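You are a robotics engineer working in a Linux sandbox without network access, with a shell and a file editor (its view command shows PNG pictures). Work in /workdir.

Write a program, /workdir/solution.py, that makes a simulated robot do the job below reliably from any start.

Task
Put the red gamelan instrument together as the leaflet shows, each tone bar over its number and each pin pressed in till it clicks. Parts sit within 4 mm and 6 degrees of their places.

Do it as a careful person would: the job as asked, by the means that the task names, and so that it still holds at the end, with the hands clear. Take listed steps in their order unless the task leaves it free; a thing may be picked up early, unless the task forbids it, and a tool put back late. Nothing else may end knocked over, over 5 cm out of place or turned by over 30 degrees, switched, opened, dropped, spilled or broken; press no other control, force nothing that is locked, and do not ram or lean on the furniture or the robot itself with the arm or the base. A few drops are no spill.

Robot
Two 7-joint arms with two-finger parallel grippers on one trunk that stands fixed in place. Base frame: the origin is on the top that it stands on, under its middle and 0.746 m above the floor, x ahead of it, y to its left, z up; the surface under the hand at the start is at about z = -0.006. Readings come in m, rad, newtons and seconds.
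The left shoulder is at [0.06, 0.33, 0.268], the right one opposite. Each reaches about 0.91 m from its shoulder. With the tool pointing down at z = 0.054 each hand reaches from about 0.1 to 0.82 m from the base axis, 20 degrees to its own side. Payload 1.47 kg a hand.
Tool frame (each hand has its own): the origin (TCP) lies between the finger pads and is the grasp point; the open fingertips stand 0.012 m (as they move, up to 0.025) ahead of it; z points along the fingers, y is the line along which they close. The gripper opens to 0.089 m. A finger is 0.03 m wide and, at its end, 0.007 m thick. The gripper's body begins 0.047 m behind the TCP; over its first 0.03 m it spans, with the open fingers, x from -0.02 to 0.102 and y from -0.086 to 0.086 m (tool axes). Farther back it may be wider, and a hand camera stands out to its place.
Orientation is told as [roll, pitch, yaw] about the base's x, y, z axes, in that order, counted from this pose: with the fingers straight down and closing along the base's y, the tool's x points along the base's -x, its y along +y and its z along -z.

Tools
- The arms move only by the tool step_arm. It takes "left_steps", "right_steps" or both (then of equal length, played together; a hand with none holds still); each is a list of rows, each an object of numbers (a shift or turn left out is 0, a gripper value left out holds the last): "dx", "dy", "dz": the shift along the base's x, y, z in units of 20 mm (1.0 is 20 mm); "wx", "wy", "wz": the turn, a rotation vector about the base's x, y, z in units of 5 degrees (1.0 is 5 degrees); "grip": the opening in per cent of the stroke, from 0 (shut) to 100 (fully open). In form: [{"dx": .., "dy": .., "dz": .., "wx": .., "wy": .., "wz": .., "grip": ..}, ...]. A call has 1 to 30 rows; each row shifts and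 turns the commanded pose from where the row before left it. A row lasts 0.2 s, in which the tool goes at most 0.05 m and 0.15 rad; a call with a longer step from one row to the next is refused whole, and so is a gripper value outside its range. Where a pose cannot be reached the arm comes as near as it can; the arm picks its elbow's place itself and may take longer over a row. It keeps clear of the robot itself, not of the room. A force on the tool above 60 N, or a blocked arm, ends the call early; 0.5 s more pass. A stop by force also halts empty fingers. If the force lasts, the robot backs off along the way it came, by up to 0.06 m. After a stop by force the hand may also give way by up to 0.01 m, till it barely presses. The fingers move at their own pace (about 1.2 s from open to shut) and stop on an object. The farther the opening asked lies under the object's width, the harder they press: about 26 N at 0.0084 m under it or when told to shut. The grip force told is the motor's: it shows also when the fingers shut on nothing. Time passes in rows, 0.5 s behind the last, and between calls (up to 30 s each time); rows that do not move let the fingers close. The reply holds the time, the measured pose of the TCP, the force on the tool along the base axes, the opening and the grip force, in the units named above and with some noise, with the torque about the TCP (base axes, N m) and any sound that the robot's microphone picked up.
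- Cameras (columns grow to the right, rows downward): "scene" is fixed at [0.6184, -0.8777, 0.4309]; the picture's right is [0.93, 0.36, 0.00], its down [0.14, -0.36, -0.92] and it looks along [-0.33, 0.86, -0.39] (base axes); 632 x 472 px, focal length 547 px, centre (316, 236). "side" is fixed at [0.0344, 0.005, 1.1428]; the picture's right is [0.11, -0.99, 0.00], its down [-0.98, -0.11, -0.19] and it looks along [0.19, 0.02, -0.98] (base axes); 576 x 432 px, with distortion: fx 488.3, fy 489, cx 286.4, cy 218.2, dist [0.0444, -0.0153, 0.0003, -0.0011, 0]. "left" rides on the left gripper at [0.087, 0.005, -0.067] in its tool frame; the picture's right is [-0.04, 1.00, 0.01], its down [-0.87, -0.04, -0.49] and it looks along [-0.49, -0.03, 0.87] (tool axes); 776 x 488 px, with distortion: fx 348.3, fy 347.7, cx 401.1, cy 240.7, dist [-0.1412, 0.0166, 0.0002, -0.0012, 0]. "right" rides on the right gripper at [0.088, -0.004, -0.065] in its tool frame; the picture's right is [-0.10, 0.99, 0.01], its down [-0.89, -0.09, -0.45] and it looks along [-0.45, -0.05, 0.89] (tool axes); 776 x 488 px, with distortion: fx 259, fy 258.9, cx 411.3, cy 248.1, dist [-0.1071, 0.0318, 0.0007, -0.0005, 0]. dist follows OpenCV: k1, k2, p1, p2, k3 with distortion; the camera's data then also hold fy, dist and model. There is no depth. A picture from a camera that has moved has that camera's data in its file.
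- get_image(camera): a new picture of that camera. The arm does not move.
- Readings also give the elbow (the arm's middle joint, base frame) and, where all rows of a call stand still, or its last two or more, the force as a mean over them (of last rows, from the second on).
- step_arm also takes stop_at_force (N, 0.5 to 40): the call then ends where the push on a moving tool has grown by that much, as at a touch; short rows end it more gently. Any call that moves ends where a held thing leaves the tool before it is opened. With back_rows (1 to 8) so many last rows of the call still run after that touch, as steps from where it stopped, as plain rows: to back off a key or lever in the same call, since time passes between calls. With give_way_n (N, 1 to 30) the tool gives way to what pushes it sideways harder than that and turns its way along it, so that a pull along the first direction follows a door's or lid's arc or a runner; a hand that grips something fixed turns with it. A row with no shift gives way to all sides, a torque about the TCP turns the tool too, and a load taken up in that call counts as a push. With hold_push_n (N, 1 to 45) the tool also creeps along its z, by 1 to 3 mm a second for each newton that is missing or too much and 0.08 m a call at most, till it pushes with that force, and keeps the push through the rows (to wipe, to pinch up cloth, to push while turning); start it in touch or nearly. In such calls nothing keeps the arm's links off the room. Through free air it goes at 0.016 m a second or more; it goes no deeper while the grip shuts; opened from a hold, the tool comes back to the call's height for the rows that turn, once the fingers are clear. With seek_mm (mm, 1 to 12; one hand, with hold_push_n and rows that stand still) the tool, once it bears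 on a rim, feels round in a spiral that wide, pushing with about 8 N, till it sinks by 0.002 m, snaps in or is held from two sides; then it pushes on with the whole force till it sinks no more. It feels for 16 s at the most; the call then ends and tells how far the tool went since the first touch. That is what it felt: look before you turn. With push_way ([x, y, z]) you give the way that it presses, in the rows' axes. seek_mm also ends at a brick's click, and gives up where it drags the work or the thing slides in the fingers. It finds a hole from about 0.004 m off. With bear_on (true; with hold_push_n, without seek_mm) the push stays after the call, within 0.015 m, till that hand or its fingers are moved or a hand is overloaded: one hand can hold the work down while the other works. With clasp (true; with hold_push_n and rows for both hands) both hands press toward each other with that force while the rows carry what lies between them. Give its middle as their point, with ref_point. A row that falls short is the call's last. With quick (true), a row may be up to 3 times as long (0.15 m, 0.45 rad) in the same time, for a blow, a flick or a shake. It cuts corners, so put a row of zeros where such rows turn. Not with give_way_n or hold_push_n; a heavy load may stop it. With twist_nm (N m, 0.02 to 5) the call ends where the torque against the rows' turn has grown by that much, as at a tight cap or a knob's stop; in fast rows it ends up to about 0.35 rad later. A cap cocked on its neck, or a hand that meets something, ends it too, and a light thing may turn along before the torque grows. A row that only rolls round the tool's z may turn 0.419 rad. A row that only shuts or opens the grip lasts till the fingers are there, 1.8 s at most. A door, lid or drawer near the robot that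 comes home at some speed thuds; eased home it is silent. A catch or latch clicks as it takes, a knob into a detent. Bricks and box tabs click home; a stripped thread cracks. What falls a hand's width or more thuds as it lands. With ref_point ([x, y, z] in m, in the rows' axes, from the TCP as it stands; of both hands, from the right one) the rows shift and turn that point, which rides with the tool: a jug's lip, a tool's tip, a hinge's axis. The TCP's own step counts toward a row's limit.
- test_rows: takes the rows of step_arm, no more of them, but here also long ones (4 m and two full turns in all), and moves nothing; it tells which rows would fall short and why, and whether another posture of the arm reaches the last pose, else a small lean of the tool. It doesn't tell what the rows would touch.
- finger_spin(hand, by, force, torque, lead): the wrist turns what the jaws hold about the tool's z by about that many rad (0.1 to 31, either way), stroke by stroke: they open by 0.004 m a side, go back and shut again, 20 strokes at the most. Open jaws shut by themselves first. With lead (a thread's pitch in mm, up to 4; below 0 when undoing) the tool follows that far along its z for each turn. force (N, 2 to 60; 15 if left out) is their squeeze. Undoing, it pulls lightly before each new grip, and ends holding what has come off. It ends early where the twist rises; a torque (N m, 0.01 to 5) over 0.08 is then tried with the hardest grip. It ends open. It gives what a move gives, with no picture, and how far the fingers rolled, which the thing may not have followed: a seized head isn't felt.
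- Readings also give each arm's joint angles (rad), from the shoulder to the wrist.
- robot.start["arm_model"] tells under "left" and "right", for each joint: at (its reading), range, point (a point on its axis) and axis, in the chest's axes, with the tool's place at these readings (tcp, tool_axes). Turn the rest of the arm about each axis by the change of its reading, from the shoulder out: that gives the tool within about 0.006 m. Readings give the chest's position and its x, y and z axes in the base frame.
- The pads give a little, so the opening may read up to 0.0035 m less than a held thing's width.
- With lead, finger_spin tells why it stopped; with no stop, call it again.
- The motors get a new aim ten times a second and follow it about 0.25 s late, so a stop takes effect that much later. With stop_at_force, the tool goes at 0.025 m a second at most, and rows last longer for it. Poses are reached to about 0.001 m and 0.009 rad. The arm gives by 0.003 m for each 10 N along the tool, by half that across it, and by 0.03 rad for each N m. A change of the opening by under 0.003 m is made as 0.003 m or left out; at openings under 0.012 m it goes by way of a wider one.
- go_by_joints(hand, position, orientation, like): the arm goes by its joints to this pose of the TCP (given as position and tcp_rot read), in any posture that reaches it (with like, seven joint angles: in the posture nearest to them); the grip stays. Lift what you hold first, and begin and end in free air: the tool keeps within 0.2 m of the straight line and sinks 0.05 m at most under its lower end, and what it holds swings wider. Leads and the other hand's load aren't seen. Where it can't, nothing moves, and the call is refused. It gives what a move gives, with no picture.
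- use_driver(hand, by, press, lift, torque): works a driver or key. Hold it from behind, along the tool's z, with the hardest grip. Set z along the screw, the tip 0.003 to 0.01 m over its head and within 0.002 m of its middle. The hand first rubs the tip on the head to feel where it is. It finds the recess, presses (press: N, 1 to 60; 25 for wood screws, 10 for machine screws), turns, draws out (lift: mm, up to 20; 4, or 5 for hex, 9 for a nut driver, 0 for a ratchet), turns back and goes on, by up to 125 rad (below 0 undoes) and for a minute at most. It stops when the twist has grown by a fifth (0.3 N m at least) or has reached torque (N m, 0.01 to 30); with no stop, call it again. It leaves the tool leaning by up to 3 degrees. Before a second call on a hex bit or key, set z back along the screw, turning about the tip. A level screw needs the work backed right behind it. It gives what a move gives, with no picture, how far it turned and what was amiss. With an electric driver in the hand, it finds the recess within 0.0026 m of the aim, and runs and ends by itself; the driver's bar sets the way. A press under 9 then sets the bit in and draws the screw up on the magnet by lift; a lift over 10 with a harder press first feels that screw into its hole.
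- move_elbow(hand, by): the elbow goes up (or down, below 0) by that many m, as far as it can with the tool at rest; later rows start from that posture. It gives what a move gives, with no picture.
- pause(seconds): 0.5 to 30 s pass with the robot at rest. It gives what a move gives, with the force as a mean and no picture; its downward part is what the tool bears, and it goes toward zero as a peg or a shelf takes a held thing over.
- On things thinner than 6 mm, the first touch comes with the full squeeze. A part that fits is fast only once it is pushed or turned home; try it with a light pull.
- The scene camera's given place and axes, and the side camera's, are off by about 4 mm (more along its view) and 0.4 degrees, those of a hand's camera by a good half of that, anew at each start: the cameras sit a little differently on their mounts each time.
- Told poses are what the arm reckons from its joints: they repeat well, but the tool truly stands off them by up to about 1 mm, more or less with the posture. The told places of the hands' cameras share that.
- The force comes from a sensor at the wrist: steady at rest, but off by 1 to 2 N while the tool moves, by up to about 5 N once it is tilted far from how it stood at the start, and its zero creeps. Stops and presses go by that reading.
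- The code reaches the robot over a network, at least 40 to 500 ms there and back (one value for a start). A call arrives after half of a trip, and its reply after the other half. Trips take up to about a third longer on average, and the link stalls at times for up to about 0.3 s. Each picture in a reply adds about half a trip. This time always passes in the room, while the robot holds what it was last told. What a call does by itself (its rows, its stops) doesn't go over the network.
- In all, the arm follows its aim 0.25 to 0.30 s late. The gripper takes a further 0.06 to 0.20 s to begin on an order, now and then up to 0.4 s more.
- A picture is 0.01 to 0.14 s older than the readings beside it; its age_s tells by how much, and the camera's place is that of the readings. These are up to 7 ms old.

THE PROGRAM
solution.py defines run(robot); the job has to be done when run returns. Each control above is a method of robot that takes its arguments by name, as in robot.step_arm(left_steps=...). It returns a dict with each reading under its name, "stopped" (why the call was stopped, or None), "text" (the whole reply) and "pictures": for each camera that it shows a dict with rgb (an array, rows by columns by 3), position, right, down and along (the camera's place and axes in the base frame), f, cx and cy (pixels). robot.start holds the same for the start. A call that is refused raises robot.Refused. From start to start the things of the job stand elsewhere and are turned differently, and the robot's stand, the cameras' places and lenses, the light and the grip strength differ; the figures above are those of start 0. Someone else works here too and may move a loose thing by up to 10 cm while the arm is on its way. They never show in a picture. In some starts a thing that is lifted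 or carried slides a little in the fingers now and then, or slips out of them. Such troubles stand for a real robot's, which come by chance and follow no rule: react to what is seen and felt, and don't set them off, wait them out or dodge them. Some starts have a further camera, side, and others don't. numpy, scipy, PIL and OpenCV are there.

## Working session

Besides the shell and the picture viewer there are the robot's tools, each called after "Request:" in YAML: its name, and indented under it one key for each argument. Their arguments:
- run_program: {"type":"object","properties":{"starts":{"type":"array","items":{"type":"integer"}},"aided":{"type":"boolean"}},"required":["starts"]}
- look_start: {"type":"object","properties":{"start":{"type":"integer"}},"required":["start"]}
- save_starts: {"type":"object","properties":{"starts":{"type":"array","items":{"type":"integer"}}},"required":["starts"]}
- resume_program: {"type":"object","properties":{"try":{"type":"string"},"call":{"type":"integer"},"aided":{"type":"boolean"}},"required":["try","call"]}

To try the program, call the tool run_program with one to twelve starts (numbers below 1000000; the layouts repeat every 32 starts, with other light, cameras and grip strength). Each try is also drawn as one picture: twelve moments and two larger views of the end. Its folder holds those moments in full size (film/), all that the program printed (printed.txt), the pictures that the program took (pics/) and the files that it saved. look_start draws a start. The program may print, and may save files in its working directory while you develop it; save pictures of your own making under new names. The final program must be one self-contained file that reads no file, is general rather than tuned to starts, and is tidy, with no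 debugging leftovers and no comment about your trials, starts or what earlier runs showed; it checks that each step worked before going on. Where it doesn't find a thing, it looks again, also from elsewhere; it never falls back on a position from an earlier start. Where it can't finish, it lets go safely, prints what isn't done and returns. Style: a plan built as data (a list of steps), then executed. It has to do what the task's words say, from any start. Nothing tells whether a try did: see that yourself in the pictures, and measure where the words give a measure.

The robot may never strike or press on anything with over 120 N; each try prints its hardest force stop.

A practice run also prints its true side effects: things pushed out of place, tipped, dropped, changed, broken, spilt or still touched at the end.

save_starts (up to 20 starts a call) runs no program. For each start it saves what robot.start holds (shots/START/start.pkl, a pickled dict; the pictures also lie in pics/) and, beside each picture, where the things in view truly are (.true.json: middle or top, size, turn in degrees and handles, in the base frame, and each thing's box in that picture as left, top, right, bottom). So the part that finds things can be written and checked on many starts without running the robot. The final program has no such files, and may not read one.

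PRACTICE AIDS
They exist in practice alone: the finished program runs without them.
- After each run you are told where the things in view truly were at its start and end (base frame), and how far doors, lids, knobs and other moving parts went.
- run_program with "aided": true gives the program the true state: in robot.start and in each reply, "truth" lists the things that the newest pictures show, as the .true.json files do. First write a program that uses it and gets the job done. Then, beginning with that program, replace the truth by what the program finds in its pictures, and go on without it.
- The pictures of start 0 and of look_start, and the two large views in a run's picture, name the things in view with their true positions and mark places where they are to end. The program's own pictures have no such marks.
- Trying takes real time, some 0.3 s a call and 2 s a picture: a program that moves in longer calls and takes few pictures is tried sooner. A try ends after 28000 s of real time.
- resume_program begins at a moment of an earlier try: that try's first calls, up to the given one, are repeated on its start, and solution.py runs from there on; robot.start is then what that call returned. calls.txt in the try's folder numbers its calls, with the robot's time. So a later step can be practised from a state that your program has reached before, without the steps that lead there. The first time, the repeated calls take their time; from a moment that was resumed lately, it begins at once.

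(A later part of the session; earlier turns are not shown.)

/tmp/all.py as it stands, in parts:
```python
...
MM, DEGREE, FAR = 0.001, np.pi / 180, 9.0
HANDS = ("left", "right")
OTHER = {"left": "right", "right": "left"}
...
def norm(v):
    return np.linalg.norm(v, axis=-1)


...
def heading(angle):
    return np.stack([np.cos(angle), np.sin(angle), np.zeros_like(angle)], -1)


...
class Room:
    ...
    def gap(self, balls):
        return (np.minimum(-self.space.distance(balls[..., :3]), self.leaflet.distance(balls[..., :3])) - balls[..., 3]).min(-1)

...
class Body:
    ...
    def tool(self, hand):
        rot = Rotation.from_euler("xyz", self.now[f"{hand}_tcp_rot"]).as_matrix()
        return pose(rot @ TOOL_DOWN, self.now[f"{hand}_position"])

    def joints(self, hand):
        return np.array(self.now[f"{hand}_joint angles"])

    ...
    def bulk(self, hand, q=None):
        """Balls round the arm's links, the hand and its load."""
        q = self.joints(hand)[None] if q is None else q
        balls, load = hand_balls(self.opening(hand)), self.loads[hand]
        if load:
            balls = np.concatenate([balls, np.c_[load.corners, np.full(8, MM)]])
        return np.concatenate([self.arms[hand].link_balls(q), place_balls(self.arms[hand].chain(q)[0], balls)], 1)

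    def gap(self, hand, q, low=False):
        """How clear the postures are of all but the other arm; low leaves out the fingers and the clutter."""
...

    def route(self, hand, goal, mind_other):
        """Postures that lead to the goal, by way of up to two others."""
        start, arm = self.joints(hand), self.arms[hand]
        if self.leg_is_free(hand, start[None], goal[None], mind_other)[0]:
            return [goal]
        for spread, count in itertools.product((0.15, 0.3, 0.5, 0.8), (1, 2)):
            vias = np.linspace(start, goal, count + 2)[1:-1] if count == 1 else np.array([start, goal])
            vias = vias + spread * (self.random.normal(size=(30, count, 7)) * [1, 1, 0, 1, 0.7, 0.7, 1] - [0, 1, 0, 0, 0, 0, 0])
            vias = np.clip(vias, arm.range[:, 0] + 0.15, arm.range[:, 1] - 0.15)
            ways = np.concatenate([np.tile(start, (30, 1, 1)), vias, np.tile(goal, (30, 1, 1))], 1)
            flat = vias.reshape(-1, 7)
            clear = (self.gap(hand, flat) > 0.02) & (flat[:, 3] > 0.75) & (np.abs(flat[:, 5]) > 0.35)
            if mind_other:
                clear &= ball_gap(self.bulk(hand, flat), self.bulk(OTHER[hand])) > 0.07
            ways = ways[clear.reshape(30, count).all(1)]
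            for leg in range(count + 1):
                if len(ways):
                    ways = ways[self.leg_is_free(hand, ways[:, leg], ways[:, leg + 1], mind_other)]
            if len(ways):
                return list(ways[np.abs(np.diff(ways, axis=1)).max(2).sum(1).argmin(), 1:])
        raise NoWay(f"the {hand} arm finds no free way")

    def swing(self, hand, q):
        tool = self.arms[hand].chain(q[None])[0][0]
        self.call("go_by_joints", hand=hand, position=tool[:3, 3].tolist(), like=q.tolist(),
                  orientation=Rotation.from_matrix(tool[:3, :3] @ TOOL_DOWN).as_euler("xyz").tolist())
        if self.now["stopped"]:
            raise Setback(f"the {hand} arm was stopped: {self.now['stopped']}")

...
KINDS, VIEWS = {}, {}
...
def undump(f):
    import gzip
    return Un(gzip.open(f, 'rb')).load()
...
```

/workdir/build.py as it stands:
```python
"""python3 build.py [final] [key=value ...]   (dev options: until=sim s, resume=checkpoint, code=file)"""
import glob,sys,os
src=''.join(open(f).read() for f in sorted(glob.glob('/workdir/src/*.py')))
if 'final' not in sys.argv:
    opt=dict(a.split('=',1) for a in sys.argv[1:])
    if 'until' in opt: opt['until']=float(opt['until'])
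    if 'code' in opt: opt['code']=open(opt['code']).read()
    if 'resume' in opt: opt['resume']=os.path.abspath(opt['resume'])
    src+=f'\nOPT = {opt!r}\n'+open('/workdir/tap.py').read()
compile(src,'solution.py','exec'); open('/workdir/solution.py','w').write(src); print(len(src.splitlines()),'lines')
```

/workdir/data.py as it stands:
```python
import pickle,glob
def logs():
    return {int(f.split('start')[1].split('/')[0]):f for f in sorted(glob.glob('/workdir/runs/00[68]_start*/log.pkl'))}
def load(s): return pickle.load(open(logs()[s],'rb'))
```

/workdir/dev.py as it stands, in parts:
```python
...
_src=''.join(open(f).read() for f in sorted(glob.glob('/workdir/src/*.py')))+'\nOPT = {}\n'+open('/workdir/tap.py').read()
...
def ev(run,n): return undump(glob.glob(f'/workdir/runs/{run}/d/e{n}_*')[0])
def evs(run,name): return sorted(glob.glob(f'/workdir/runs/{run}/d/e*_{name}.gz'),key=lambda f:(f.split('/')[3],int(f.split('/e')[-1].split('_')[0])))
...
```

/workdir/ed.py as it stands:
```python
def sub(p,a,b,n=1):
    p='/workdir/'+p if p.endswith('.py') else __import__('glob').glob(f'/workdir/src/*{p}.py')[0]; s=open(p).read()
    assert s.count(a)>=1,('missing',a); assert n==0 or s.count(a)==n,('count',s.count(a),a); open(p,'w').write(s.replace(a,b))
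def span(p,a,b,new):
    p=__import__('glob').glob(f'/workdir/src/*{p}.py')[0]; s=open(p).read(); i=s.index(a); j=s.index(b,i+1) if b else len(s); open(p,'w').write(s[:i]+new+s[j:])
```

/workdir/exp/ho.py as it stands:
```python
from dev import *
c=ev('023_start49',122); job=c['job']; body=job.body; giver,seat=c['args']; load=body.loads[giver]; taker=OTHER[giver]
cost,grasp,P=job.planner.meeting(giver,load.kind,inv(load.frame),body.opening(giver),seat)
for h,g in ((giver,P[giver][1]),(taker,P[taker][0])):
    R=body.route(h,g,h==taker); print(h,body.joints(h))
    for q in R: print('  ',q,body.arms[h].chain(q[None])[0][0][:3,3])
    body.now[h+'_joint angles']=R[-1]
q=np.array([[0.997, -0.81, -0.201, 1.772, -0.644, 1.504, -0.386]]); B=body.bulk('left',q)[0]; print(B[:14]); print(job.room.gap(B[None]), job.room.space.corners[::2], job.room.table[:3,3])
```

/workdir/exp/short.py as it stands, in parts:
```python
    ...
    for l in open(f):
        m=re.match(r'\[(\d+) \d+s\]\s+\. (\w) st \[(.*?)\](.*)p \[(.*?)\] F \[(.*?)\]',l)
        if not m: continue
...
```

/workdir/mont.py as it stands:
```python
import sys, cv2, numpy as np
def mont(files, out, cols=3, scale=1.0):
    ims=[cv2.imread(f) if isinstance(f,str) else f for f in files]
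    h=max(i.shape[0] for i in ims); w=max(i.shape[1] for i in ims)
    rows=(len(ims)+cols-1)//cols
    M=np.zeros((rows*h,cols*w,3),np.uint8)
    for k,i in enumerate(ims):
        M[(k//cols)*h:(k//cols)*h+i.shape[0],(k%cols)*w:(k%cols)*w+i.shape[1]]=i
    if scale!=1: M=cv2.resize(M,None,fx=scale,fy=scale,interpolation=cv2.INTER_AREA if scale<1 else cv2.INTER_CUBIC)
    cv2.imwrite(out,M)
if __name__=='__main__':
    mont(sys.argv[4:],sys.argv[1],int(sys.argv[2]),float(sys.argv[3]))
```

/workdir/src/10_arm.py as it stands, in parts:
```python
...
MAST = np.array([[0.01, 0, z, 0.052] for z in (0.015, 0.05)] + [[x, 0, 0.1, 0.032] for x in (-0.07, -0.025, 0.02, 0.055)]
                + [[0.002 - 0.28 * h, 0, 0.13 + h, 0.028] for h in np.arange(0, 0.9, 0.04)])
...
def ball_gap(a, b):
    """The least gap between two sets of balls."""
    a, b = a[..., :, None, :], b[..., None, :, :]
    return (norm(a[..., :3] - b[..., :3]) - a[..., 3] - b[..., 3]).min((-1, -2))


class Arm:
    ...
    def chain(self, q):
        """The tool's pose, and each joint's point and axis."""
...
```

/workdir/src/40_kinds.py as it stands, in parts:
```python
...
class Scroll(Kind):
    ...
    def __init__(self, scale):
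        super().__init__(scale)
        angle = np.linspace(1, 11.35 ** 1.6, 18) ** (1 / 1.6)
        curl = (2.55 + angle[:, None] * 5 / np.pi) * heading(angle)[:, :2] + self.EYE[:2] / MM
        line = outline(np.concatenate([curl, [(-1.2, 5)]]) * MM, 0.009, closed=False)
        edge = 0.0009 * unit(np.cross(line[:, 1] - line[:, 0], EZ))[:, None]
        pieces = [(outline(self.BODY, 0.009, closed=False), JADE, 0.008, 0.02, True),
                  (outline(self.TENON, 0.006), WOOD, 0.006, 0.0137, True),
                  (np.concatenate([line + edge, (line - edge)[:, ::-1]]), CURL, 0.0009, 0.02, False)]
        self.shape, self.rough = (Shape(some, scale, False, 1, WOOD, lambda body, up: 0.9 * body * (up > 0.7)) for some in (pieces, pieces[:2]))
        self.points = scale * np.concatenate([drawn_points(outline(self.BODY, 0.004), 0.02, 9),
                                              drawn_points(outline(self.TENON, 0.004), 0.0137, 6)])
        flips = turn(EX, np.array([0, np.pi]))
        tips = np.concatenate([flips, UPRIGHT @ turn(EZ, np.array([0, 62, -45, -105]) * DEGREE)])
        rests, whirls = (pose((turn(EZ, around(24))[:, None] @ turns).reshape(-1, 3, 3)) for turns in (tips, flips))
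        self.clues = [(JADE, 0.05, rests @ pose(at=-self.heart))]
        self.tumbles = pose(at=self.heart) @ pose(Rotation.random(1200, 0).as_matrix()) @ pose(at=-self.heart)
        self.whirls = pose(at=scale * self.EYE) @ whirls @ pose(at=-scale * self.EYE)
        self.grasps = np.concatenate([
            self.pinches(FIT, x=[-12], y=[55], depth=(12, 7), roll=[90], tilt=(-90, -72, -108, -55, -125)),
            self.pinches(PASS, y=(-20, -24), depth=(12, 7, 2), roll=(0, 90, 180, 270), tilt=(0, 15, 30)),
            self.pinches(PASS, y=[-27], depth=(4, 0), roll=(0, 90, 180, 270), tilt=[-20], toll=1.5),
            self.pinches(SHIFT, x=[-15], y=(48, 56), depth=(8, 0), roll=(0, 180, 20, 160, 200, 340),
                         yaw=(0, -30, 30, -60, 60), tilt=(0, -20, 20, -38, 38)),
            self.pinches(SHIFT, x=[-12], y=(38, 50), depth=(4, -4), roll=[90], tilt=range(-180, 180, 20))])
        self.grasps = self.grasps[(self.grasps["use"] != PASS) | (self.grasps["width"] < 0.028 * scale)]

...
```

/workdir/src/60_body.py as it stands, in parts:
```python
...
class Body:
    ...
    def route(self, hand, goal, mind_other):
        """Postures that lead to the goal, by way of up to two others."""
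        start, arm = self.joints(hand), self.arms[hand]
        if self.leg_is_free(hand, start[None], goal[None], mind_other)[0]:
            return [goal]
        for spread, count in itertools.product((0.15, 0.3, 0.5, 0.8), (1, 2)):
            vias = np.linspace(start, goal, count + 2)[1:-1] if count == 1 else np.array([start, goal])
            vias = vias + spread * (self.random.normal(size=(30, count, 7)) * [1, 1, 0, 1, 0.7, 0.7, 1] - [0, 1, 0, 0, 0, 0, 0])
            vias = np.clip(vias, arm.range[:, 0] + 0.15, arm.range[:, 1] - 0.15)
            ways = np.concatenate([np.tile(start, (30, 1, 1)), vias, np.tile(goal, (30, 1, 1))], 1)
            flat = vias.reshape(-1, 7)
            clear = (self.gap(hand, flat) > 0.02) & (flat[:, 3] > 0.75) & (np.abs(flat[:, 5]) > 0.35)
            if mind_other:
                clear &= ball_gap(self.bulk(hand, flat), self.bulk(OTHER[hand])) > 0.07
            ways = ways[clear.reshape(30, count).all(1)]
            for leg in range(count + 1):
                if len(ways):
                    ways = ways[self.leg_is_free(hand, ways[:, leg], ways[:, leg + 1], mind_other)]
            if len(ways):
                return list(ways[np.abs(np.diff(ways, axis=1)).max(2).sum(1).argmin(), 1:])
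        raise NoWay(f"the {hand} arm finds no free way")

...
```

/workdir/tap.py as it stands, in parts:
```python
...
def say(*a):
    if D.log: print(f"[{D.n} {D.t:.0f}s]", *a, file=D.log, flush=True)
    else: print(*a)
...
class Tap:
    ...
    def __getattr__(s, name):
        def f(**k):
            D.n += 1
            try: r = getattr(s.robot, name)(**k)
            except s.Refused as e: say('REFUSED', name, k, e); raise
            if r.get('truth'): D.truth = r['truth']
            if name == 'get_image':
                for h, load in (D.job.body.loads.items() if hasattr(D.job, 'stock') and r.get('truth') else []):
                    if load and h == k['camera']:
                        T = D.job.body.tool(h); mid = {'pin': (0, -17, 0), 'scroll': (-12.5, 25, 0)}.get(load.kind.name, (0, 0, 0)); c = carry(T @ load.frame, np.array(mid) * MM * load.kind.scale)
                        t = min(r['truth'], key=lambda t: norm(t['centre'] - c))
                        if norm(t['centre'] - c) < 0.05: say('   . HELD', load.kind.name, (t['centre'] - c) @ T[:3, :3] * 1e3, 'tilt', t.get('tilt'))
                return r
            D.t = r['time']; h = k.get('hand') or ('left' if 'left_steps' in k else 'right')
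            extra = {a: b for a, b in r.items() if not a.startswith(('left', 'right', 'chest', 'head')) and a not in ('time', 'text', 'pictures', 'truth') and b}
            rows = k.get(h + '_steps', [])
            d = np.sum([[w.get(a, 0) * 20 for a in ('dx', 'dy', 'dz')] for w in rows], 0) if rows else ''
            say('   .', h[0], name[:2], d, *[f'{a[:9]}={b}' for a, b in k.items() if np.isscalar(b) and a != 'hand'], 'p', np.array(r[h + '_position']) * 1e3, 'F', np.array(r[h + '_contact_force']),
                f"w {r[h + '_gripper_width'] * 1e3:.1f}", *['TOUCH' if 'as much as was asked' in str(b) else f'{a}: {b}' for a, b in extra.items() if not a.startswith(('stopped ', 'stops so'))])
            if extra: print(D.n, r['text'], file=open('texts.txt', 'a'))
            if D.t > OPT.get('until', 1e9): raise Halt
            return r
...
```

View /workdir/runs/023_start49/film.png

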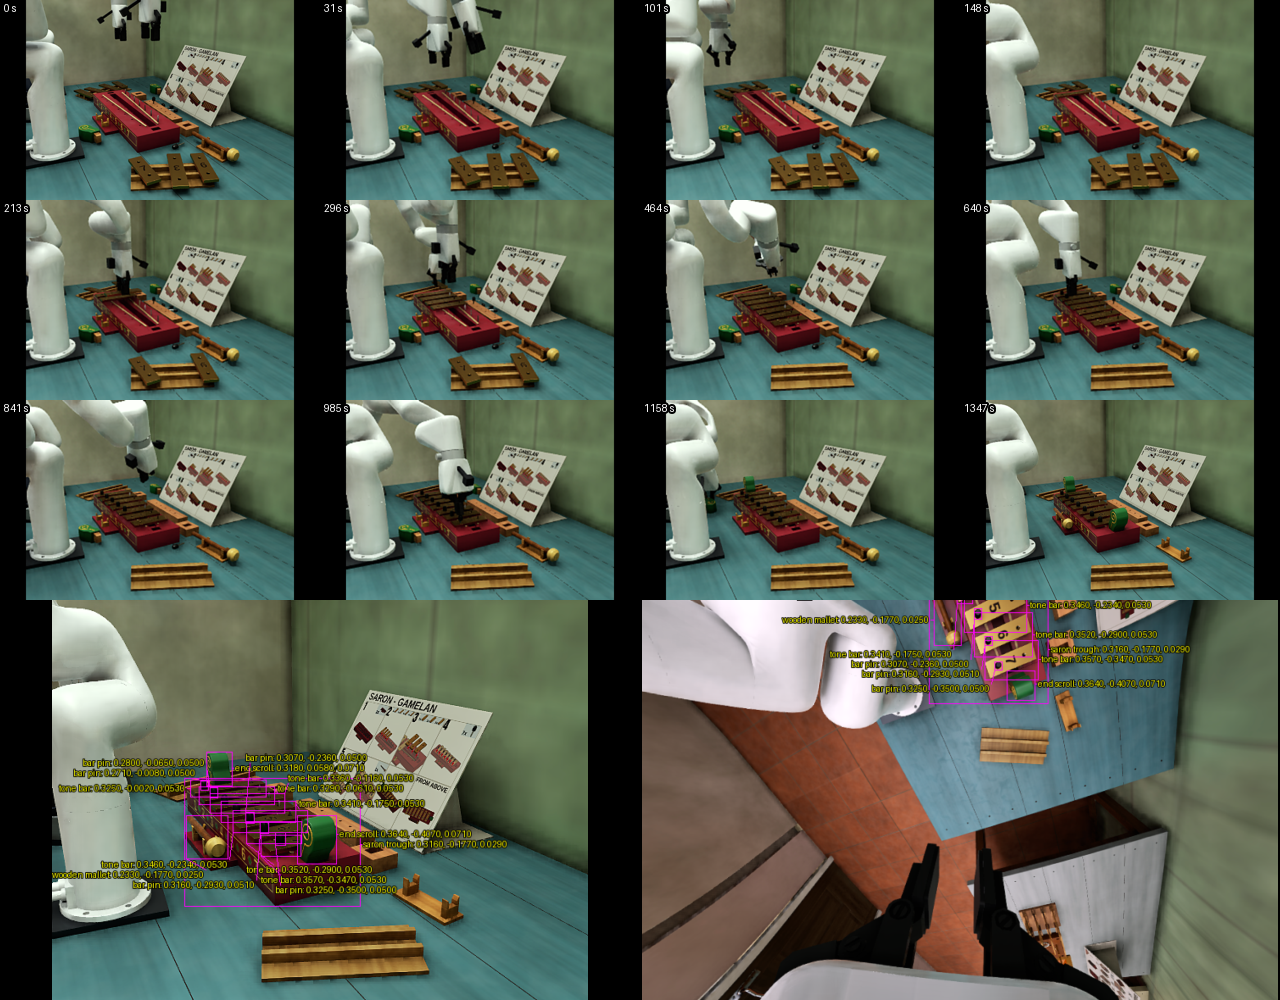

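```bash
cd /workdir && sed -n 62,136p src/10_arm.py; sed -n 1,10p src/10_arm.py; cat > exp/ref.py <<'E'
from dev import *
import re,ast
for f in sorted(glob.glob('/workdir/runs/0*/log.txt')):
    run=f.split('/')[3]; L=open(f).read().splitlines()
    for i,l in enumerate(L):
        if 'REFUSED go_by' not in l: continue
        k=ast.literal_eval(l[l.index('{'):l.rindex('}')+1]); h=k['hand']; g=np.array(k['like'])
        p=next(np.array(re.search(r' p \[(.*?)\]',x)[1].split(),float) for x in L[i::-1] if f'. {h[0]} ' in x)*MM
        es=[re.search(r' e(\d+) ',x) for x in L[i::-1]]; es=[m[1] for m in es if m][:1]+[m[1] for m in (re.search(r' e(\d+) ',x) for x in L[i:] if '!!' not in x) if m][:1]
        for e in es:
            try: job=ev(run,e)['job']
            except Exception as x: continue
            b=job.body
            if norm(b.tool(h)[:3,3]-p)<0.003: break
        else: print(run,l[:10],h,'goal',g.round(2),'start unknown'); continue
        q=np.linspace(b.joints(h),g,21); B=b.bulk(h,q); W=b.arms[h].chain(q)[0][:,:3,3]
        print(run,l[:10],h,q[0].round(2),g.round(2),f"mast {ball_gap(B,MAST).min()*1e3:.0f}/{ball_gap(B,MAST)[-1]*1e3:.0f} berth {ball_gap(B,b.arms[OTHER[h]].berth).min()*1e3:.0f} col {ball_gap(B[:,12:],b.arms[h].column).min()*1e3:.0f} own {ball_gap(B[:,12:],B[:,:5]).min()*1e3:.0f} other {ball_gap(B,b.bulk(OTHER[h])).min()*1e3:.0f} dev {norm(W-np.linspace(W[0],W[-1],21)).max()*1e3:.0f} sink {(min(W[0,2],W[-1,2])-W[:,2].min())*1e3:.0f}")
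        VIEWS.clear()
E
./py exp/ref.py | sed 's/\[ */[/g; s/  */ /g'
```

```text
def ball_gap(a, b):
    """The least gap between two sets of balls."""
    a, b = a[..., :, None, :], b[..., None, :, :]
    return (norm(a[..., :3] - b[..., :3]) - a[..., 3] - b[..., 3]).min((-1, -2))


class Arm:
    """Kinematics and bulk of one arm. Postures come in stacks of shape (n, 7)."""

    def __init__(self, name, start):
        model, chest = start["arm_model"][name], np.array(start["chest position"])
        self.at, self.range = np.array(model["at"]), np.array(model["range"])
        self.points, self.axes = np.array(model["point"]) + chest, unit(model["axis"])
        tool_axes = np.array(model["tool_axes"])
        self.tool = pose(axes(tool_axes[2], tool_axes[0]), np.array(model["tcp"]) + chest)
        self.sense = np.sign(self.axes[0, 2])
        self.shoulder = self.points[0]
        self.column = np.array([[*self.shoulder[:2], z, 0.056] for z in np.arange(0, 0.29, 0.04)])
        plate, flange = box((-0.077, 0.077), (-0.067, 0.067), (-0.03, 0.001)), circle(0.064, 16) + [0.014 * EZ, 0 * EZ]
        self.foot = [Solid(corners.reshape(-1, 3) + [*self.shoulder[:2], 0]) for corners in (plate, flange)]
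        self.berth = np.concatenate([self.column, [[*self.shoulder, 0.125]]])

    def chain(self, q):
        """The tool's pose, and each joint's point and axis."""
        link, points, joint_axes = np.tile(np.eye(4), (len(q), 1, 1)), [], []
        for point, axis, angle in zip(self.points, self.axes, (q - self.at).T):
            points.append(carry(link, point))
            joint_axes.append(link[:, :3, :3] @ axis)
            rot = turn(axis, angle)
            link = link @ pose(rot, point - rot @ point)
        return link @ self.tool, np.stack(points, 1), np.stack(joint_axes, 1)

    def solve(self, goals, seed=None):
        """Elbow-up postures for the tool poses, and which of them are good."""
        if seed is None:
            wrist = carry(goals, -0.25 * EZ) - self.shoulder
            q = np.tile([0, -0.1, 0, 2.0, 0, 1.1, 0], (len(goals), 1)).astype(float)
            q[:, 0] = self.sense * np.arctan2(wrist[:, 1], wrist[:, 0])
        else:
            q = np.array(np.broadcast_to(seed, (len(goals), 7)))
        moving, todo = [0, 1, 3, 4, 5], np.arange(len(q))
        for _ in range(30):
            tool, points, joint_axes = self.chain(q[todo])
            tcp, z = tool[:, None, :3, 3], tool[:, None, :3, 2]
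            error = np.concatenate([goals[todo, :3, 3] - tcp[:, 0], 0.3 * (goals[todo, :3, 2] - z[:, 0])], 1)
            jac = np.concatenate([np.cross(joint_axes, tcp - points), 0.3 * np.cross(joint_axes, z)], 2)[:, moving]
            step = np.linalg.solve(jac @ jac.transpose(0, 2, 1) + 1e-4 * np.eye(5), jac @ error[..., None])[..., 0]
            q[np.ix_(todo, moving)] += step / np.maximum(1, np.abs(step).max(1, keepdims=True) / 0.35)
            q[:, :6] = np.clip(q[:, :6], self.range[:6, 0] + 0.03, self.range[:6, 1] - 0.03)
            todo = todo[norm(error) > 2e-4]
            if not len(todo):
                break
        tool, _, joint_axes = self.chain(q)
        have, want = tool[:, :3, 0], goals[:, :3, 0]
        q[:, 6] += np.arctan2(np.sum(np.cross(have, want) * joint_axes[:, 6], 1), np.sum(have * want, 1))
        if seed is None:
            q[:, 6] = (q[:, 6] + np.pi) % (2 * np.pi) - np.pi
        good = (np.abs(q[:, 6]) < self.range[6, 1] - 0.12) & (q[:, 3] > 0.55)
        good &= (np.abs(q[:, 5]) > 0.3) | (np.abs(q[:, 4]) < 0.2)
        good[todo] = False
        return q, good

    def link_balls(self, q):
        """Balls that cover the links; the first five are the upper arm's."""
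        _, p, a = self.chain(q)
        upper, fore = p[:, 2] - p[:, 1], self.sense * a[:, 4]
        balls = [(p[:, 1] + 0.06 * a[:, 1], 0.06), (p[:, 1] + 0.2 * upper + 0.065 * a[:, 1], 0.055),
                 (p[:, 1] + 0.4 * upper + 0.03 * a[:, 1], 0.075), (p[:, 1] + 0.62 * upper, 0.055),
                 (p[:, 1] + 0.82 * upper - 0.015 * a[:, 3], 0.055), (p[:, 3], 0.06), (p[:, 3] - 0.06 * a[:, 3], 0.055),
                 (p[:, 4] - 0.26 * fore - 0.04 * a[:, 3], 0.065), (p[:, 4] - 0.18 * fore, 0.05),
                 (p[:, 4] - 0.1 * fore - 0.02 * a[:, 5], 0.06), (p[:, 4], 0.055), (p[:, 4] - 0.045 * a[:, 5], 0.05),
                 (p[:, 6] - 0.09 * self.sense * a[:, 6], 0.055)]
        return np.stack([np.c_[centre, np.full(len(q), radius)] for centre, radius in balls], 1)


# --------------------------------------------------------------------------
# The robot's body
# --------------------------------------------------------------------------

TOOL_DOWN = np.diag([-1.0, 1.0, -1.0])
STROKE = 0.089
FINGER_HALF = 0.0155
MAST = np.array([[0.01, 0, z, 0.052] for z in (0.015, 0.05)] + [[x, 0, 0.1, 0.032] for x in (-0.07, -0.025, 0.02, 0.055)]
                + [[0.002 - 0.28 * h, 0, 0.13 + h, 0.028] for h in np.arange(0, 0.9, 0.04)])

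015_start12 [637 1262s right [-0.72 -0.51 -0.03 1.48 -0.02 2.17 -1.97] [0.43 0.34 0. 1.68 0.05 1.41 -2.07] mast 185/196 berth 398 col 261 own 225 other 321 dev 140 sink 0
015_start15 [271 583s] left [0.17 -0.08 0.03 2.44 -0.06 0.39 0.19] [0.91 0.05 0. 2.71 -0. -0.52 -0.35] mast 150/150 berth 222 col 210 own 190 other 228 dev 45 sink 5
015_start15 [451 946s] left [0.61 -0.24 -0.02 1.94 0.11 0.38 1.13] [0.92 0.05 0. 2.71 0.02 -0.52 -0.37] mast 149/149 berth 222 col 210 own 190 other 228 dev 55 sink 0
015_start15 [533 1116s left [0.76 -0.18 -0.04 2.15 0.25 0.34 0.91] [0.92 0.05 0. 2.71 0.03 -0.51 -0.37] mast 150/150 berth 222 col 211 own 190 other 227 dev 30 sink 0
015_start30 [312 632s] left [0.32 -0.46 0.05 2.43 0.29 0.44 0.84] [0.92 0.06 0. 2.71 0.03 -0.53 -0.37] mast 147/147 berth 222 col 210 own 189 other 227 dev 44 sink 0
018_start0 [452 901s] right [-0.75 -0.28 -0.02 1.3 -0. 2.11 0.22] [0.26 -0.28 0. 1.31 0. 2.11 0.22] mast 195/195 berth 415 col 326 own 278 other 10 dev 40 sink 0
018_start0 [453 901s] right [-0.75 -0.28 -0.02 1.3 -0. 2.11 0.22] [0.52 -0.28 0. 1.31 0. 2.11 0.22] mast 195/197 berth 415 col 326 own 278 other 10 dev 62 sink 0
018_start0 [1030 1891 right [1.18 -0.02 0.04 2.15 0.44 1.28 -2.24] [0.73 -0.1 0. 2.47 1.77 0.6 0.61] mast 74/203 berth 54 col 240 own 239 other 112 dev 80 sink 0
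018_start0 [1056 1938 right [0.38 -0.05 -0.14 2.19 0.69 1.12 -2.3 ] [-0.79 -0.5 0. 1.48 0. 2.17 -2. ] mast 183/183 berth 408 col 264 own 226 other 174 dev 119 sink 0
018_start0 [2082 3638 right [0.06 0.36 0.05 1.63 0.27 1.27 -2.18] [1.36 0.27 0. 1.73 0.19 1.53 -1.87] mast 104/104 berth 12 col 352 own 315 other -85 dev 97 sink 1
018_start12 [508 916s] left [-0.41 -1.49 0.81 2.47 0.75 1.74 -0.97] [-0.1 -1.4 0. 3.12 0.57 1.71 -2.65] mast 15/171 berth 268 col 22 own 57 other 223 dev 45 sink 0
018_start12 [525 948s] right [1.42 -0.08 0.08 2.29 0. 0.92 1.05] [0.93 -0.07 0. 2.57 0.19 -0.02 -0.82] mast 63/210 berth 50 col 264 own 243 other 96 dev 41 sink 7
018_start24 [375 748s] right [0.86 1.02 0.04 0.66 -0.04 1.46 -1.83] [0.74 0.02 0. 2.39 1.55 0.6 0.83] mast 176/203 berth 207 col 274 own 261 other 289 dev 99 sink 0
020_start3 [17 31s] R right goal [1.57 0.24 0. 1.57 -0.18 1.73 2.63] start unknown
020_start3 [19 33s] R right goal [1.57 0.24 0. 1.57 -0.18 1.73 2.63] start unknown
020_start3 [819 1730s left goal [0.49 0.56 0. 1.34 -0.21 1.6 2.65] start unknown
020_start3 [987 2066s left [-0.79 -0.51 0. 1.48 -0. 2.17 -1.39] [0.09 -0.06 0. 2.3 0.3 1.61 -2.59] mast 167/251 berth 428 col 167 own 190 other 308 dev 100 sink 0
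022_start17 [322 610s] left [0.78 0.86 0.02 0.92 -0.02 1.35 -2.53] [0.85 -0.01 0. 2.41 1.56 0.37 0.94] mast 198/210 berth 215 col 261 own 237 other 227 dev 112 sink 0
022_start17 [323 610s] left [0.78 0.86 0.02 0.92 -0.02 1.35 -2.53] [0.82 0.43 0.01 1.67 0.77 0.86 -0.8 ] mast 198/198 berth 218 col 477 own 374 other 229 dev 24 sink 0
022_start17 [344 655s] right [1.13 -0.04 0.26 2.25 0.02 0.93 -1.95] [0.85 -0.01 0. 2.4 1.39 0.38 1.03] mast 61/207 berth 16 col 273 own 258 other 116 dev 63 sink 0
022_start17 [345 655s] right [1.13 -0.04 0.26 2.25 0.02 0.93 -1.95] [0.99 -0.02 0.13 2.33 0.7 0.66 -0.46] mast 61/151 berth 16 col 320 own 293 other 116 dev 17 sink 2
022_start17 [956 1640s right goal [1.3 0.02 0. 2.17 0.72 0.88 -1.72] start unknown
022_start17 [958 1642s right goal [1.3 0.02 0. 2.17 0.72 0.88 -1.72] start unknown
022_start17 [1056 1789 right goal [-0.79 -0.5 0. 1.48 -0. 2.17 -2. ] start unknown
022_start24 [389 770s] right [0.09 -0.07 -0.11 2.35 0.84 1.35 0.9 ] [-0.78 -0.5 0. 1.48 0. 2.17 0.9 ] mast 183/183 berth 408 col 253 own 228 other 20 dev 101 sink 0
022_start24 [527 1029s left [1.44 0.01 0.01 2.13 0.09 1.95 -2.83] [2.26 -1.39 0. 1.93 0.12 1.58 -2.49] mast 4/235 berth 84 col 144 own 156 other 70 dev 118 sink 0
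022_start24 [529 1031s left goal [2.26 -1.39 0. 1.93 0.12 1.58 -2.49] start unknown
022_start24 [709 1331s right [-0.75 -0.51 -0.02 1.48 -0.01 2.16 -1.76] [-0.51 -1.62 -0.02 1.55 -0.12 1.93 -1.27] mast 94/109 berth 380 col 269 own 233 other 200 dev 53 sink 0
022_start24 [711 1337s right goal [-0.51 -1.62 -0.02 1.55 -0.12 1.93 -1.27] start unknown
022_start24 [939 1720s left [-0.31 -0.08 0.16 2.39 -0.02 0.49 -0.81] [0.17 -1. 0. 2.93 0.15 1.59 -2.52] mast 183/220 berth 417 col 24 own 42 other 411 dev 21 sink 0
022_start24 [941 1724s left goal [0.17 -1. 0. 2.93 0.15 1.59 -2.52] start unknown
022_start24 [980 1778s left [0.29 0.25 0.13 1.77 0.11 1.38 -1.7 ] [0.22 -0.9 0. 3.12 0.7 0.46 -0.32] mast 217/224 berth 397 col 96 own 94 other 193 dev 42 sink 0
022_start24 [982 1782s left goal [0.22 -0.9 0. 3.12 0.7 0.46 -0.32] start unknown
023_start32 [104 210s] left [0.69 0.11 0.53 1.99 -0.42 1.65 2.31] [1.65 0.12 0. 1.96 -0.32 1.28 1.11] mast 24/24 berth 7 col 260 own 264 other -13 dev 18 sink 0
023_start32 [134 259s] left [0.59 -0.08 0.66 2.15 -0.42 1.53 1.81] [1.63 0.11 0. 1.97 -0.3 1.27 1.08] mast 31/31 berth 11 col 233 own 249 other -9 dev 15 sink 0
023_start32 [802 1556s left [0. -0.17 0.01 2.35 -0. 0.96 0.09] [0.66 -0.94 0. 3.13 0.66 0.44 -1.05] mast 196/196 berth 294 col 93 own 92 other 301 dev 44 sink 0
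023_start56 [327 670s] right [0.84 1.04 0.08 0.62 -0.07 1.48 -1.84] [0.85 -0.01 0. 2.41 1.66 0.39 0.78] mast 177/206 berth 188 col 255 own 245 other 274 dev 139 sink 0
023_start56 [417 852s] right goal [1.3 0.31 0. 1.98 0.85 0.51 1.76] start unknown
```

```bash
cd /workdir && ./lg 023_start32 90 95 120; ./lg 023_start32 73 78 120; cat exp/pk.py | head -30; ./py exp/pk.py 023_start32:15 023_start32:49 023_start49:115
```

```text
[90 185s] l go p [140.1 -100.4 185.9] F [0.3 -1.2 -7.2] w 40.4
[91 192s] l st [-0.1 0.4 -154.1] sf=6.0 p [139.3 -100.6 36.1] F [-2.2 -0.5 -5.4] w 40.0 TOUCH
[92 194s] l st [0.7 0.6 -54.3] sf=3 p [139.5 -100.3 34.8] F [-2.1 -0.3 -5.6] w 40.0 TOUCH
[93 195s] l st [0 0 0] p [140.2 -101.5 36.1] F [-0.4 -1.5 2. ] w 50.0
[94 198s] l st [0. 0. 30.] sf=20 p [140.3 -99.6 64.1] F [0.1 -0.7 -0.5] w 50.0
[95 200s] l st [0. 0. 121.5] p [139.6 -99.7 186.4] F [0. -0.7 -0.8] w 50.0
[95 200s] >> carry_out e19 lay tone bar 2 over its number
[73 154s] l st [-0.1 -0.3 -100.7] sf=6.0 p [152.1 438.7 85.1] F [0.3 -0.7 0.4] w 52.0
[75 158s] l st [-0.5 -23.2 -44.8] sf=4.0 p [152.1 415.7 39.2] F [0.3 -0.7 0.3] w 52.0
[76 159s] l st [0 0 0] p [152.1 415.8 39.3] F [0.5 -1. 1.2] w 40.0
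[77 161s] l st [0. 0. 30.] sf=40 p [152.7 415.8 68.9] F [0.8 -1.2 -8.8] w 40.0
[78 163s] l st [0. 0. 116.7] p [151.6 415.4 186.3] F [0.1 -1.1 -5.9] w 40.4
[78 163s] >> insert e16 left lay tone bar 2 over its number
# pk.py run:e ... : pick_up events: close view with planned fingers, pre-grasp picture, next picture
from dev import *
ims=[]
for a in sys.argv[1:]:
    r,e=a.split(':') if ':' in a else (r,a); c=ev(r,e); job=c['job']; part,way,cl=c['args'][:3]; T=part.frame@way.grasp['tool']
    tr=[(np.array(t['centre'])*1e3,t['yaw']) for t in (c['truth'] or []) if norm(np.array(t['centre'])-part.centre)<0.02]
    print(a,show(part),'true',tr,'table',round(job.room.table_z*1e3,1),'sc',round(job.room.scale,3),'axis',part.frame[:3,1],'lean',np.degrees(lean(T)).round(),'tcp',T[:3,3]*1e3)
    P=carry(T,hand_points(np.array([way.opening]))[0]); P=P[P[:,2]<P[:,2].min()+0.008]
    for v in part.views[:3]:
        im=over(v,[part],4)
        for p in (v.project(P)+.5)*4: cv2.circle(im,tuple(p.astype(int)),1,(0,255,255),-1)
        im=crop(v,im,part.centre,max(0.05,1.3*part.kind.shape.radius),4,300); cv2.putText(im,a,(4,14),0,0.5,(0,255,255)); ims.append(im)
    while len(ims)%4!=3: ims.append(im*0)
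    n=c['n']+1
    while not os.path.exists(f'/workdir/runs/{r}/d/v{n}.pkl'): n+=1
    v=raw_view(r,n,job); ims.append(crop(v,over(v,[part],4),part.centre,max(0.05,1.3*part.kind.shape.radius),4,300))
mont(ims,'v/a.png',4)
023_start32:15 <tone bar 2 [151.607 413.395  16.351] 0.95> true [(array([152., 414.,  17.]), 179.0)] table -6.6 sc 1.06 axis [-0.009 -1.     0.   ] lean 28.0 tcp [151.626 415.531  40.314]
023_start32:49 <tone bar 5 [232.588 411.29   16.225] 0.94> true [(array([233., 411.,  17.]), -12.0)] table -6.6 sc 1.06 axis [0.201 0.98  0.   ] lean 0.0 tcp [241.969 456.998  35.411]
023_start49:115 <scroll [569.852 124.716  10.363] 0.73> true [(array([571., 126.,  10.]), 163.0)] table -9.5 sc 0.993 axis [0.257 0.966 0.   ] lean 20.0 tcp [570.068  79.235  30.217]
```

View /workdir/v/a.png

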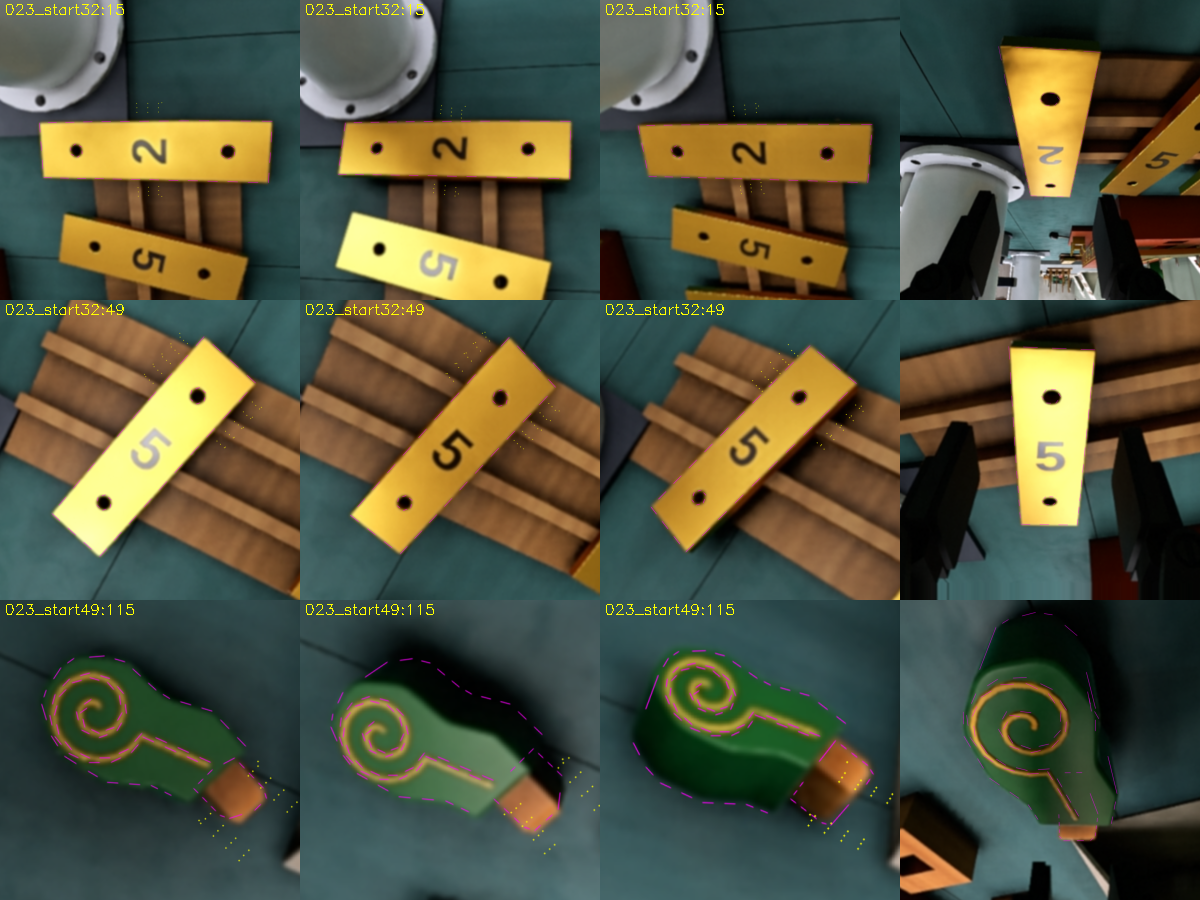

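```bash
cd /workdir && cat > exp/gs.py <<'E'
# grasp statistics: outcome by kind/use/cost
import glob,re,collections,sys
S=collections.defaultdict(list)
for f in sorted(glob.glob('/workdir/runs/0*/log.txt')):
    run=f.split('/')[3]
    if len(sys.argv)>1 and run<sys.argv[1]: continue
    L=open(f).read().splitlines(); idx=[i for i,l in enumerate(L) if '>> pick_up' in l]
    for i,j in zip(idx,idx[1:]+[len(L)]):
        m=re.search(r'<(tone bar|pin|scroll|mallet).*use (\d) c ([\d.]+) w (\d+)',L[i]); out='ok'
        for l in L[i:j]:
            if '>> carry_out' in l: break
            if '!!' in l:
                out=' '.join(l.split('!! ')[1].split()[:1])[:4]+':'+('slip' if 'slipped' in l else 'turned' if 'turned' in l else 'nohold' if 'get hold' in l else 'other')+'@'+run.replace('_start','/'); break
            if 'measure_load' in l and '->' in l:
                p=float(re.search(r'-> \[(.*?)\]',l)[1].split()[4])
                if abs(p)>3: out=f'pitch{p:.0f}'
        c=float(m[3]); S[(m[1],m[2],round(c*2)/2 if m[1]!='tone bar' else c,round(int(m[4])/10) if m[1]!='tone bar' else '')].append(out)
for k in sorted(S): print(k,S[k].count('ok'),'/',len(S[k]),' '.join(x for x in S[k] if x!='ok' and 'pick:nohold' not in x and 'other' not in x)[:230])
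E
python3 exp/gs.py
```

```text
('mallet', '0', 0.0, 1) 5 / 7 
('mallet', '0', 0.5, 1) 7 / 8 
('pin', '0', 0.0, 1) 2 / 5 
('pin', '0', 0.0, 2) 0 / 3 
('pin', '0', 0.5, 1) 0 / 2 
('pin', '0', 0.5, 2) 0 / 1 
('pin', '1', 0.0, 0) 87 / 102 pick:slip@022/17 pick:slip@022/24
('pin', '1', 0.5, 0) 15 / 25 pick:slip@018/0 hand:slip@018/0 pick:slip@018/12
('pin', '1', 1.0, 0) 15 / 23 
('pin', '1', 1.5, 0) 1 / 5 
('pin', '1', 2.0, 0) 0 / 1 
('pin', '1', 2.5, 0) 0 / 4 
('pin', '2', 0.0, 1) 18 / 24 
('pin', '2', 0.0, 2) 2 / 2 
('pin', '2', 0.5, 1) 1 / 1 
('pin', '2', 0.5, 2) 4 / 4 
('pin', '2', 0.5, 3) 2 / 3 
('pin', '2', 1.0, 1) 1 / 2 
('pin', '2', 1.0, 2) 1 / 3 
('pin', '2', 1.0, 3) 2 / 2 
('pin', '2', 1.0, 5) 3 / 5 
('pin', '2', 1.5, 1) 0 / 9 
('pin', '2', 1.5, 2) 2 / 2 
('pin', '2', 1.5, 5) 9 / 15 
('pin', '2', 2.0, 1) 1 / 3 
('pin', '2', 2.0, 2) 0 / 1 
('pin', '2', 2.0, 5) 2 / 6 set_:slip@020/4
('pin', '2', 2.5, 5) 3 / 5 
('pin', '2', 3.0, 2) 2 / 2 
('scroll', '0', 0.0, 4) 4 / 12 
('scroll', '0', 1.5, 4) 1 / 1 
('scroll', '1', 0.0, 2) 12 / 17 meas:turned@015/15
('scroll', '1', 0.0, 3) 0 / 1 
('scroll', '1', 0.0, 4) 0 / 1 
('scroll', '1', 1.5, 2) 1 / 5 pick:slip@023/49 hand:nohold@023/49
('scroll', '1', 1.5, 3) 0 / 1 
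('scroll', '1', 2.5, 2) 1 / 3 
('scroll', '1', 2.5, 3) 1 / 2 
('scroll', '2', 0.5, 4) 0 / 1 
('scroll', '2', 1.0, 4) 0 / 1 
('tone bar', '0', 0.0, '') 109 / 114 pick:slip@018/0 inse:slip@022/17 pick:slip@022/17 pick:slip@023/32
('tone bar', '0', 0.3, '') 2 / 2 
('tone bar', '0', 0.7, '') 7 / 7 
('tone bar', '0', 1.0, '') 5 / 6 
('tone bar', '0', 1.3, '') 7 / 8 pick:slip@023/32
('tone bar', '0', 1.4, '') 1 / 1 
('tone bar', '0', 1.7, '') 1 / 2 pick:slip@018/12
('tone bar', '0', 4.0, '') 5 / 8 meas:turned@015/0 meas:turned@018/0 meas:turned@023/32
('tone bar', '0', 4.3, '') 1 / 1 
('tone bar', '0', 4.4, '') 3 / 3 
('tone bar', '2', 6.0, '') 1 / 1 
```

```bash
cd /workdir && cat > /tmp/e.py <<'E'
from ed import *
sub('arm','''    def link_balls(self, q):''','''    def outreach(self, q):
        """How far the wrist stands out from the first joint's axis; near that axis, a pose leaves the posture open."""
        return np.sum((self.chain(q)[1][:, 4] - self.shoulder) * heading(self.sense * q[:, 0]), 1)

    def link_balls(self, q):''')
sub('body','''& (flat[:, 3] > 0.75) & (np.abs(flat[:, 5]) > 0.35)''','''& (flat[:, 3] > 0.75) & (np.abs(flat[:, 5]) > 0.35) & (arm.outreach(flat) > 0.14)''')
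sub('kinds','tilt=[-20], toll=1.5)','tilt=[-20], toll=9)')
E
PYTHONPATH=. python3 /tmp/e.py
python3 - <<'E'
s=open('/workdir/tap.py').read()
s=s.replace("""            if extra: print(D.n""","""            if name == 'go_by_joints':
                q = np.array(r[h + '_joint angles']); B = D.job.body; A = B.arms[h]
                print(D.n, h, *B.joints(h), *np.round(k['like'], 3), *q, round(A.outreach(np.array([k['like']]))[0], 3), round(B.gap(h, q[None])[0], 3), round(r['time'] - B.now['time'], 2), file=open('joints.txt', 'a'))
            if extra: print(D.n""")
s=s.replace("say('REFUSED', name, k, e); raise","say('REFUSED', name, k.get('hand'), D.job.body.joints(k.get('hand', 'left')).round(2).tolist(), np.round(k.get('like', []), 2).tolist(), e); raise")
open('/workdir/tap.py','w').write(s)
E
cat >> exp/ho.py <<'E'
print([body.arms[h].outreach(np.array([[0.402,-0.789,-0.004,1.872,-0.082,1.151,-0.842],[-0.79,-0.5,0,1.48,0,2.17,-2],[0.19,-0.059,0.,2.453,0.824,1.367,0.162]])) for h in HANDS])
E
./py exp/ho.py | sed -n '1,6p;$p'; python3 build.py until=2300
```

```text
right [ 1.285 -0.117  0.087  2.335  0.023  0.922  0.031]
   [ 0.808 -0.114  0.043  2.249  0.385  1.194 -0.013] [0.258 0.01  0.203]
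   [ 0.19  -0.059  0.     2.453  0.824  1.367  0.162] [ 0.32  -0.111  0.17 ]
left [-0.51  -0.501 -0.007  1.473 -0.002  2.173 -0.4  ]
   [ 0.308 -0.546 -0.004  2.282 -0.158  1.289 -0.786] [0.402 0.258 0.332]
   [ 1.151 -0.5    0.     2.707 -0.13   0.287 -1.268] [ 0.238 -0.069  0.258]
[array([0.095, 0.147, 0.325]), array([0.095, 0.147, 0.325])]
2097 lines
```

```bash
cd /workdir && cat > exp/routes.py <<'E'
from dev import *
import inspect,textwrap
src=textwrap.dedent(_src[_src.index('    def route(self'):_src.index('    def swing(self')]) if '_src' in globals() else None
import dev; src=dev._src; src=textwrap.dedent(src[src.index('    def route(self'):src.index('    def swing(self')])
V={'old':src.replace('> 0.14','> -1'),'new':src,'j24':src.replace('[0, 1, 0, 0, 0, 0, 0]','[0, 0.5, 0, 0.7, 0, 0, 0]'),'j24n':src.replace('[0, 1, 0, 0, 0, 0, 0]','[0, 0.5, 0, 0.7, 0, 0, 0]').replace('30','50')}
F={}
for k,s in V.items(): g=dict(vars(dev)); exec(s,g); F[k]=g['route']
R={k:[] for k in V}; rng=np.random.default_rng(1)
for run in ('023_start49','023_start56'):
    Q={h:[] for h in HANDS}
    for f in evs(run,'pick_up')+evs(run,'insert')+evs(run,'carry_out'):
        c=undump(f); b=c['job'].body; VIEWS.clear() if len(VIEWS)>40 else 0
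        for h in HANDS:
            if b.gap(h,b.joints(h)[None])[0]>0: Q[h].append(b.joints(h))
        if 'pick_up' in f: w=c['args'][1]; Q[w.hand].append(w.postures[0])
    b.loads=dict.fromkeys(HANDS)
    for h in HANDS:
        U=np.unique(np.round(Q[h],2),axis=0)
        for _ in range(60):
            a,g=U[rng.choice(len(U),2,False)]; b.now[h+'_joint angles']=a
            for k in F:
                t=time.time()
                try: r=F[k](b,h,g,False); R[k].append((1,len(r),np.abs(np.diff([a,*r],axis=0)).max(1).sum(),time.time()-t))
                except NoWay: R[k].append((0,0,0,time.time()-t))
for k in R: print(k,np.mean(R[k],0))
E
time ./py exp/routes.py
```

```text
old [1.    1.238 2.104 0.018]
new [1.    1.238 2.104 0.017]
j24 [1.    1.242 2.106 0.017]
j24n [1.    1.238 2.103 0.027]
real	0m30.647s
user	0m29.633s
sys	0m0.841s
```

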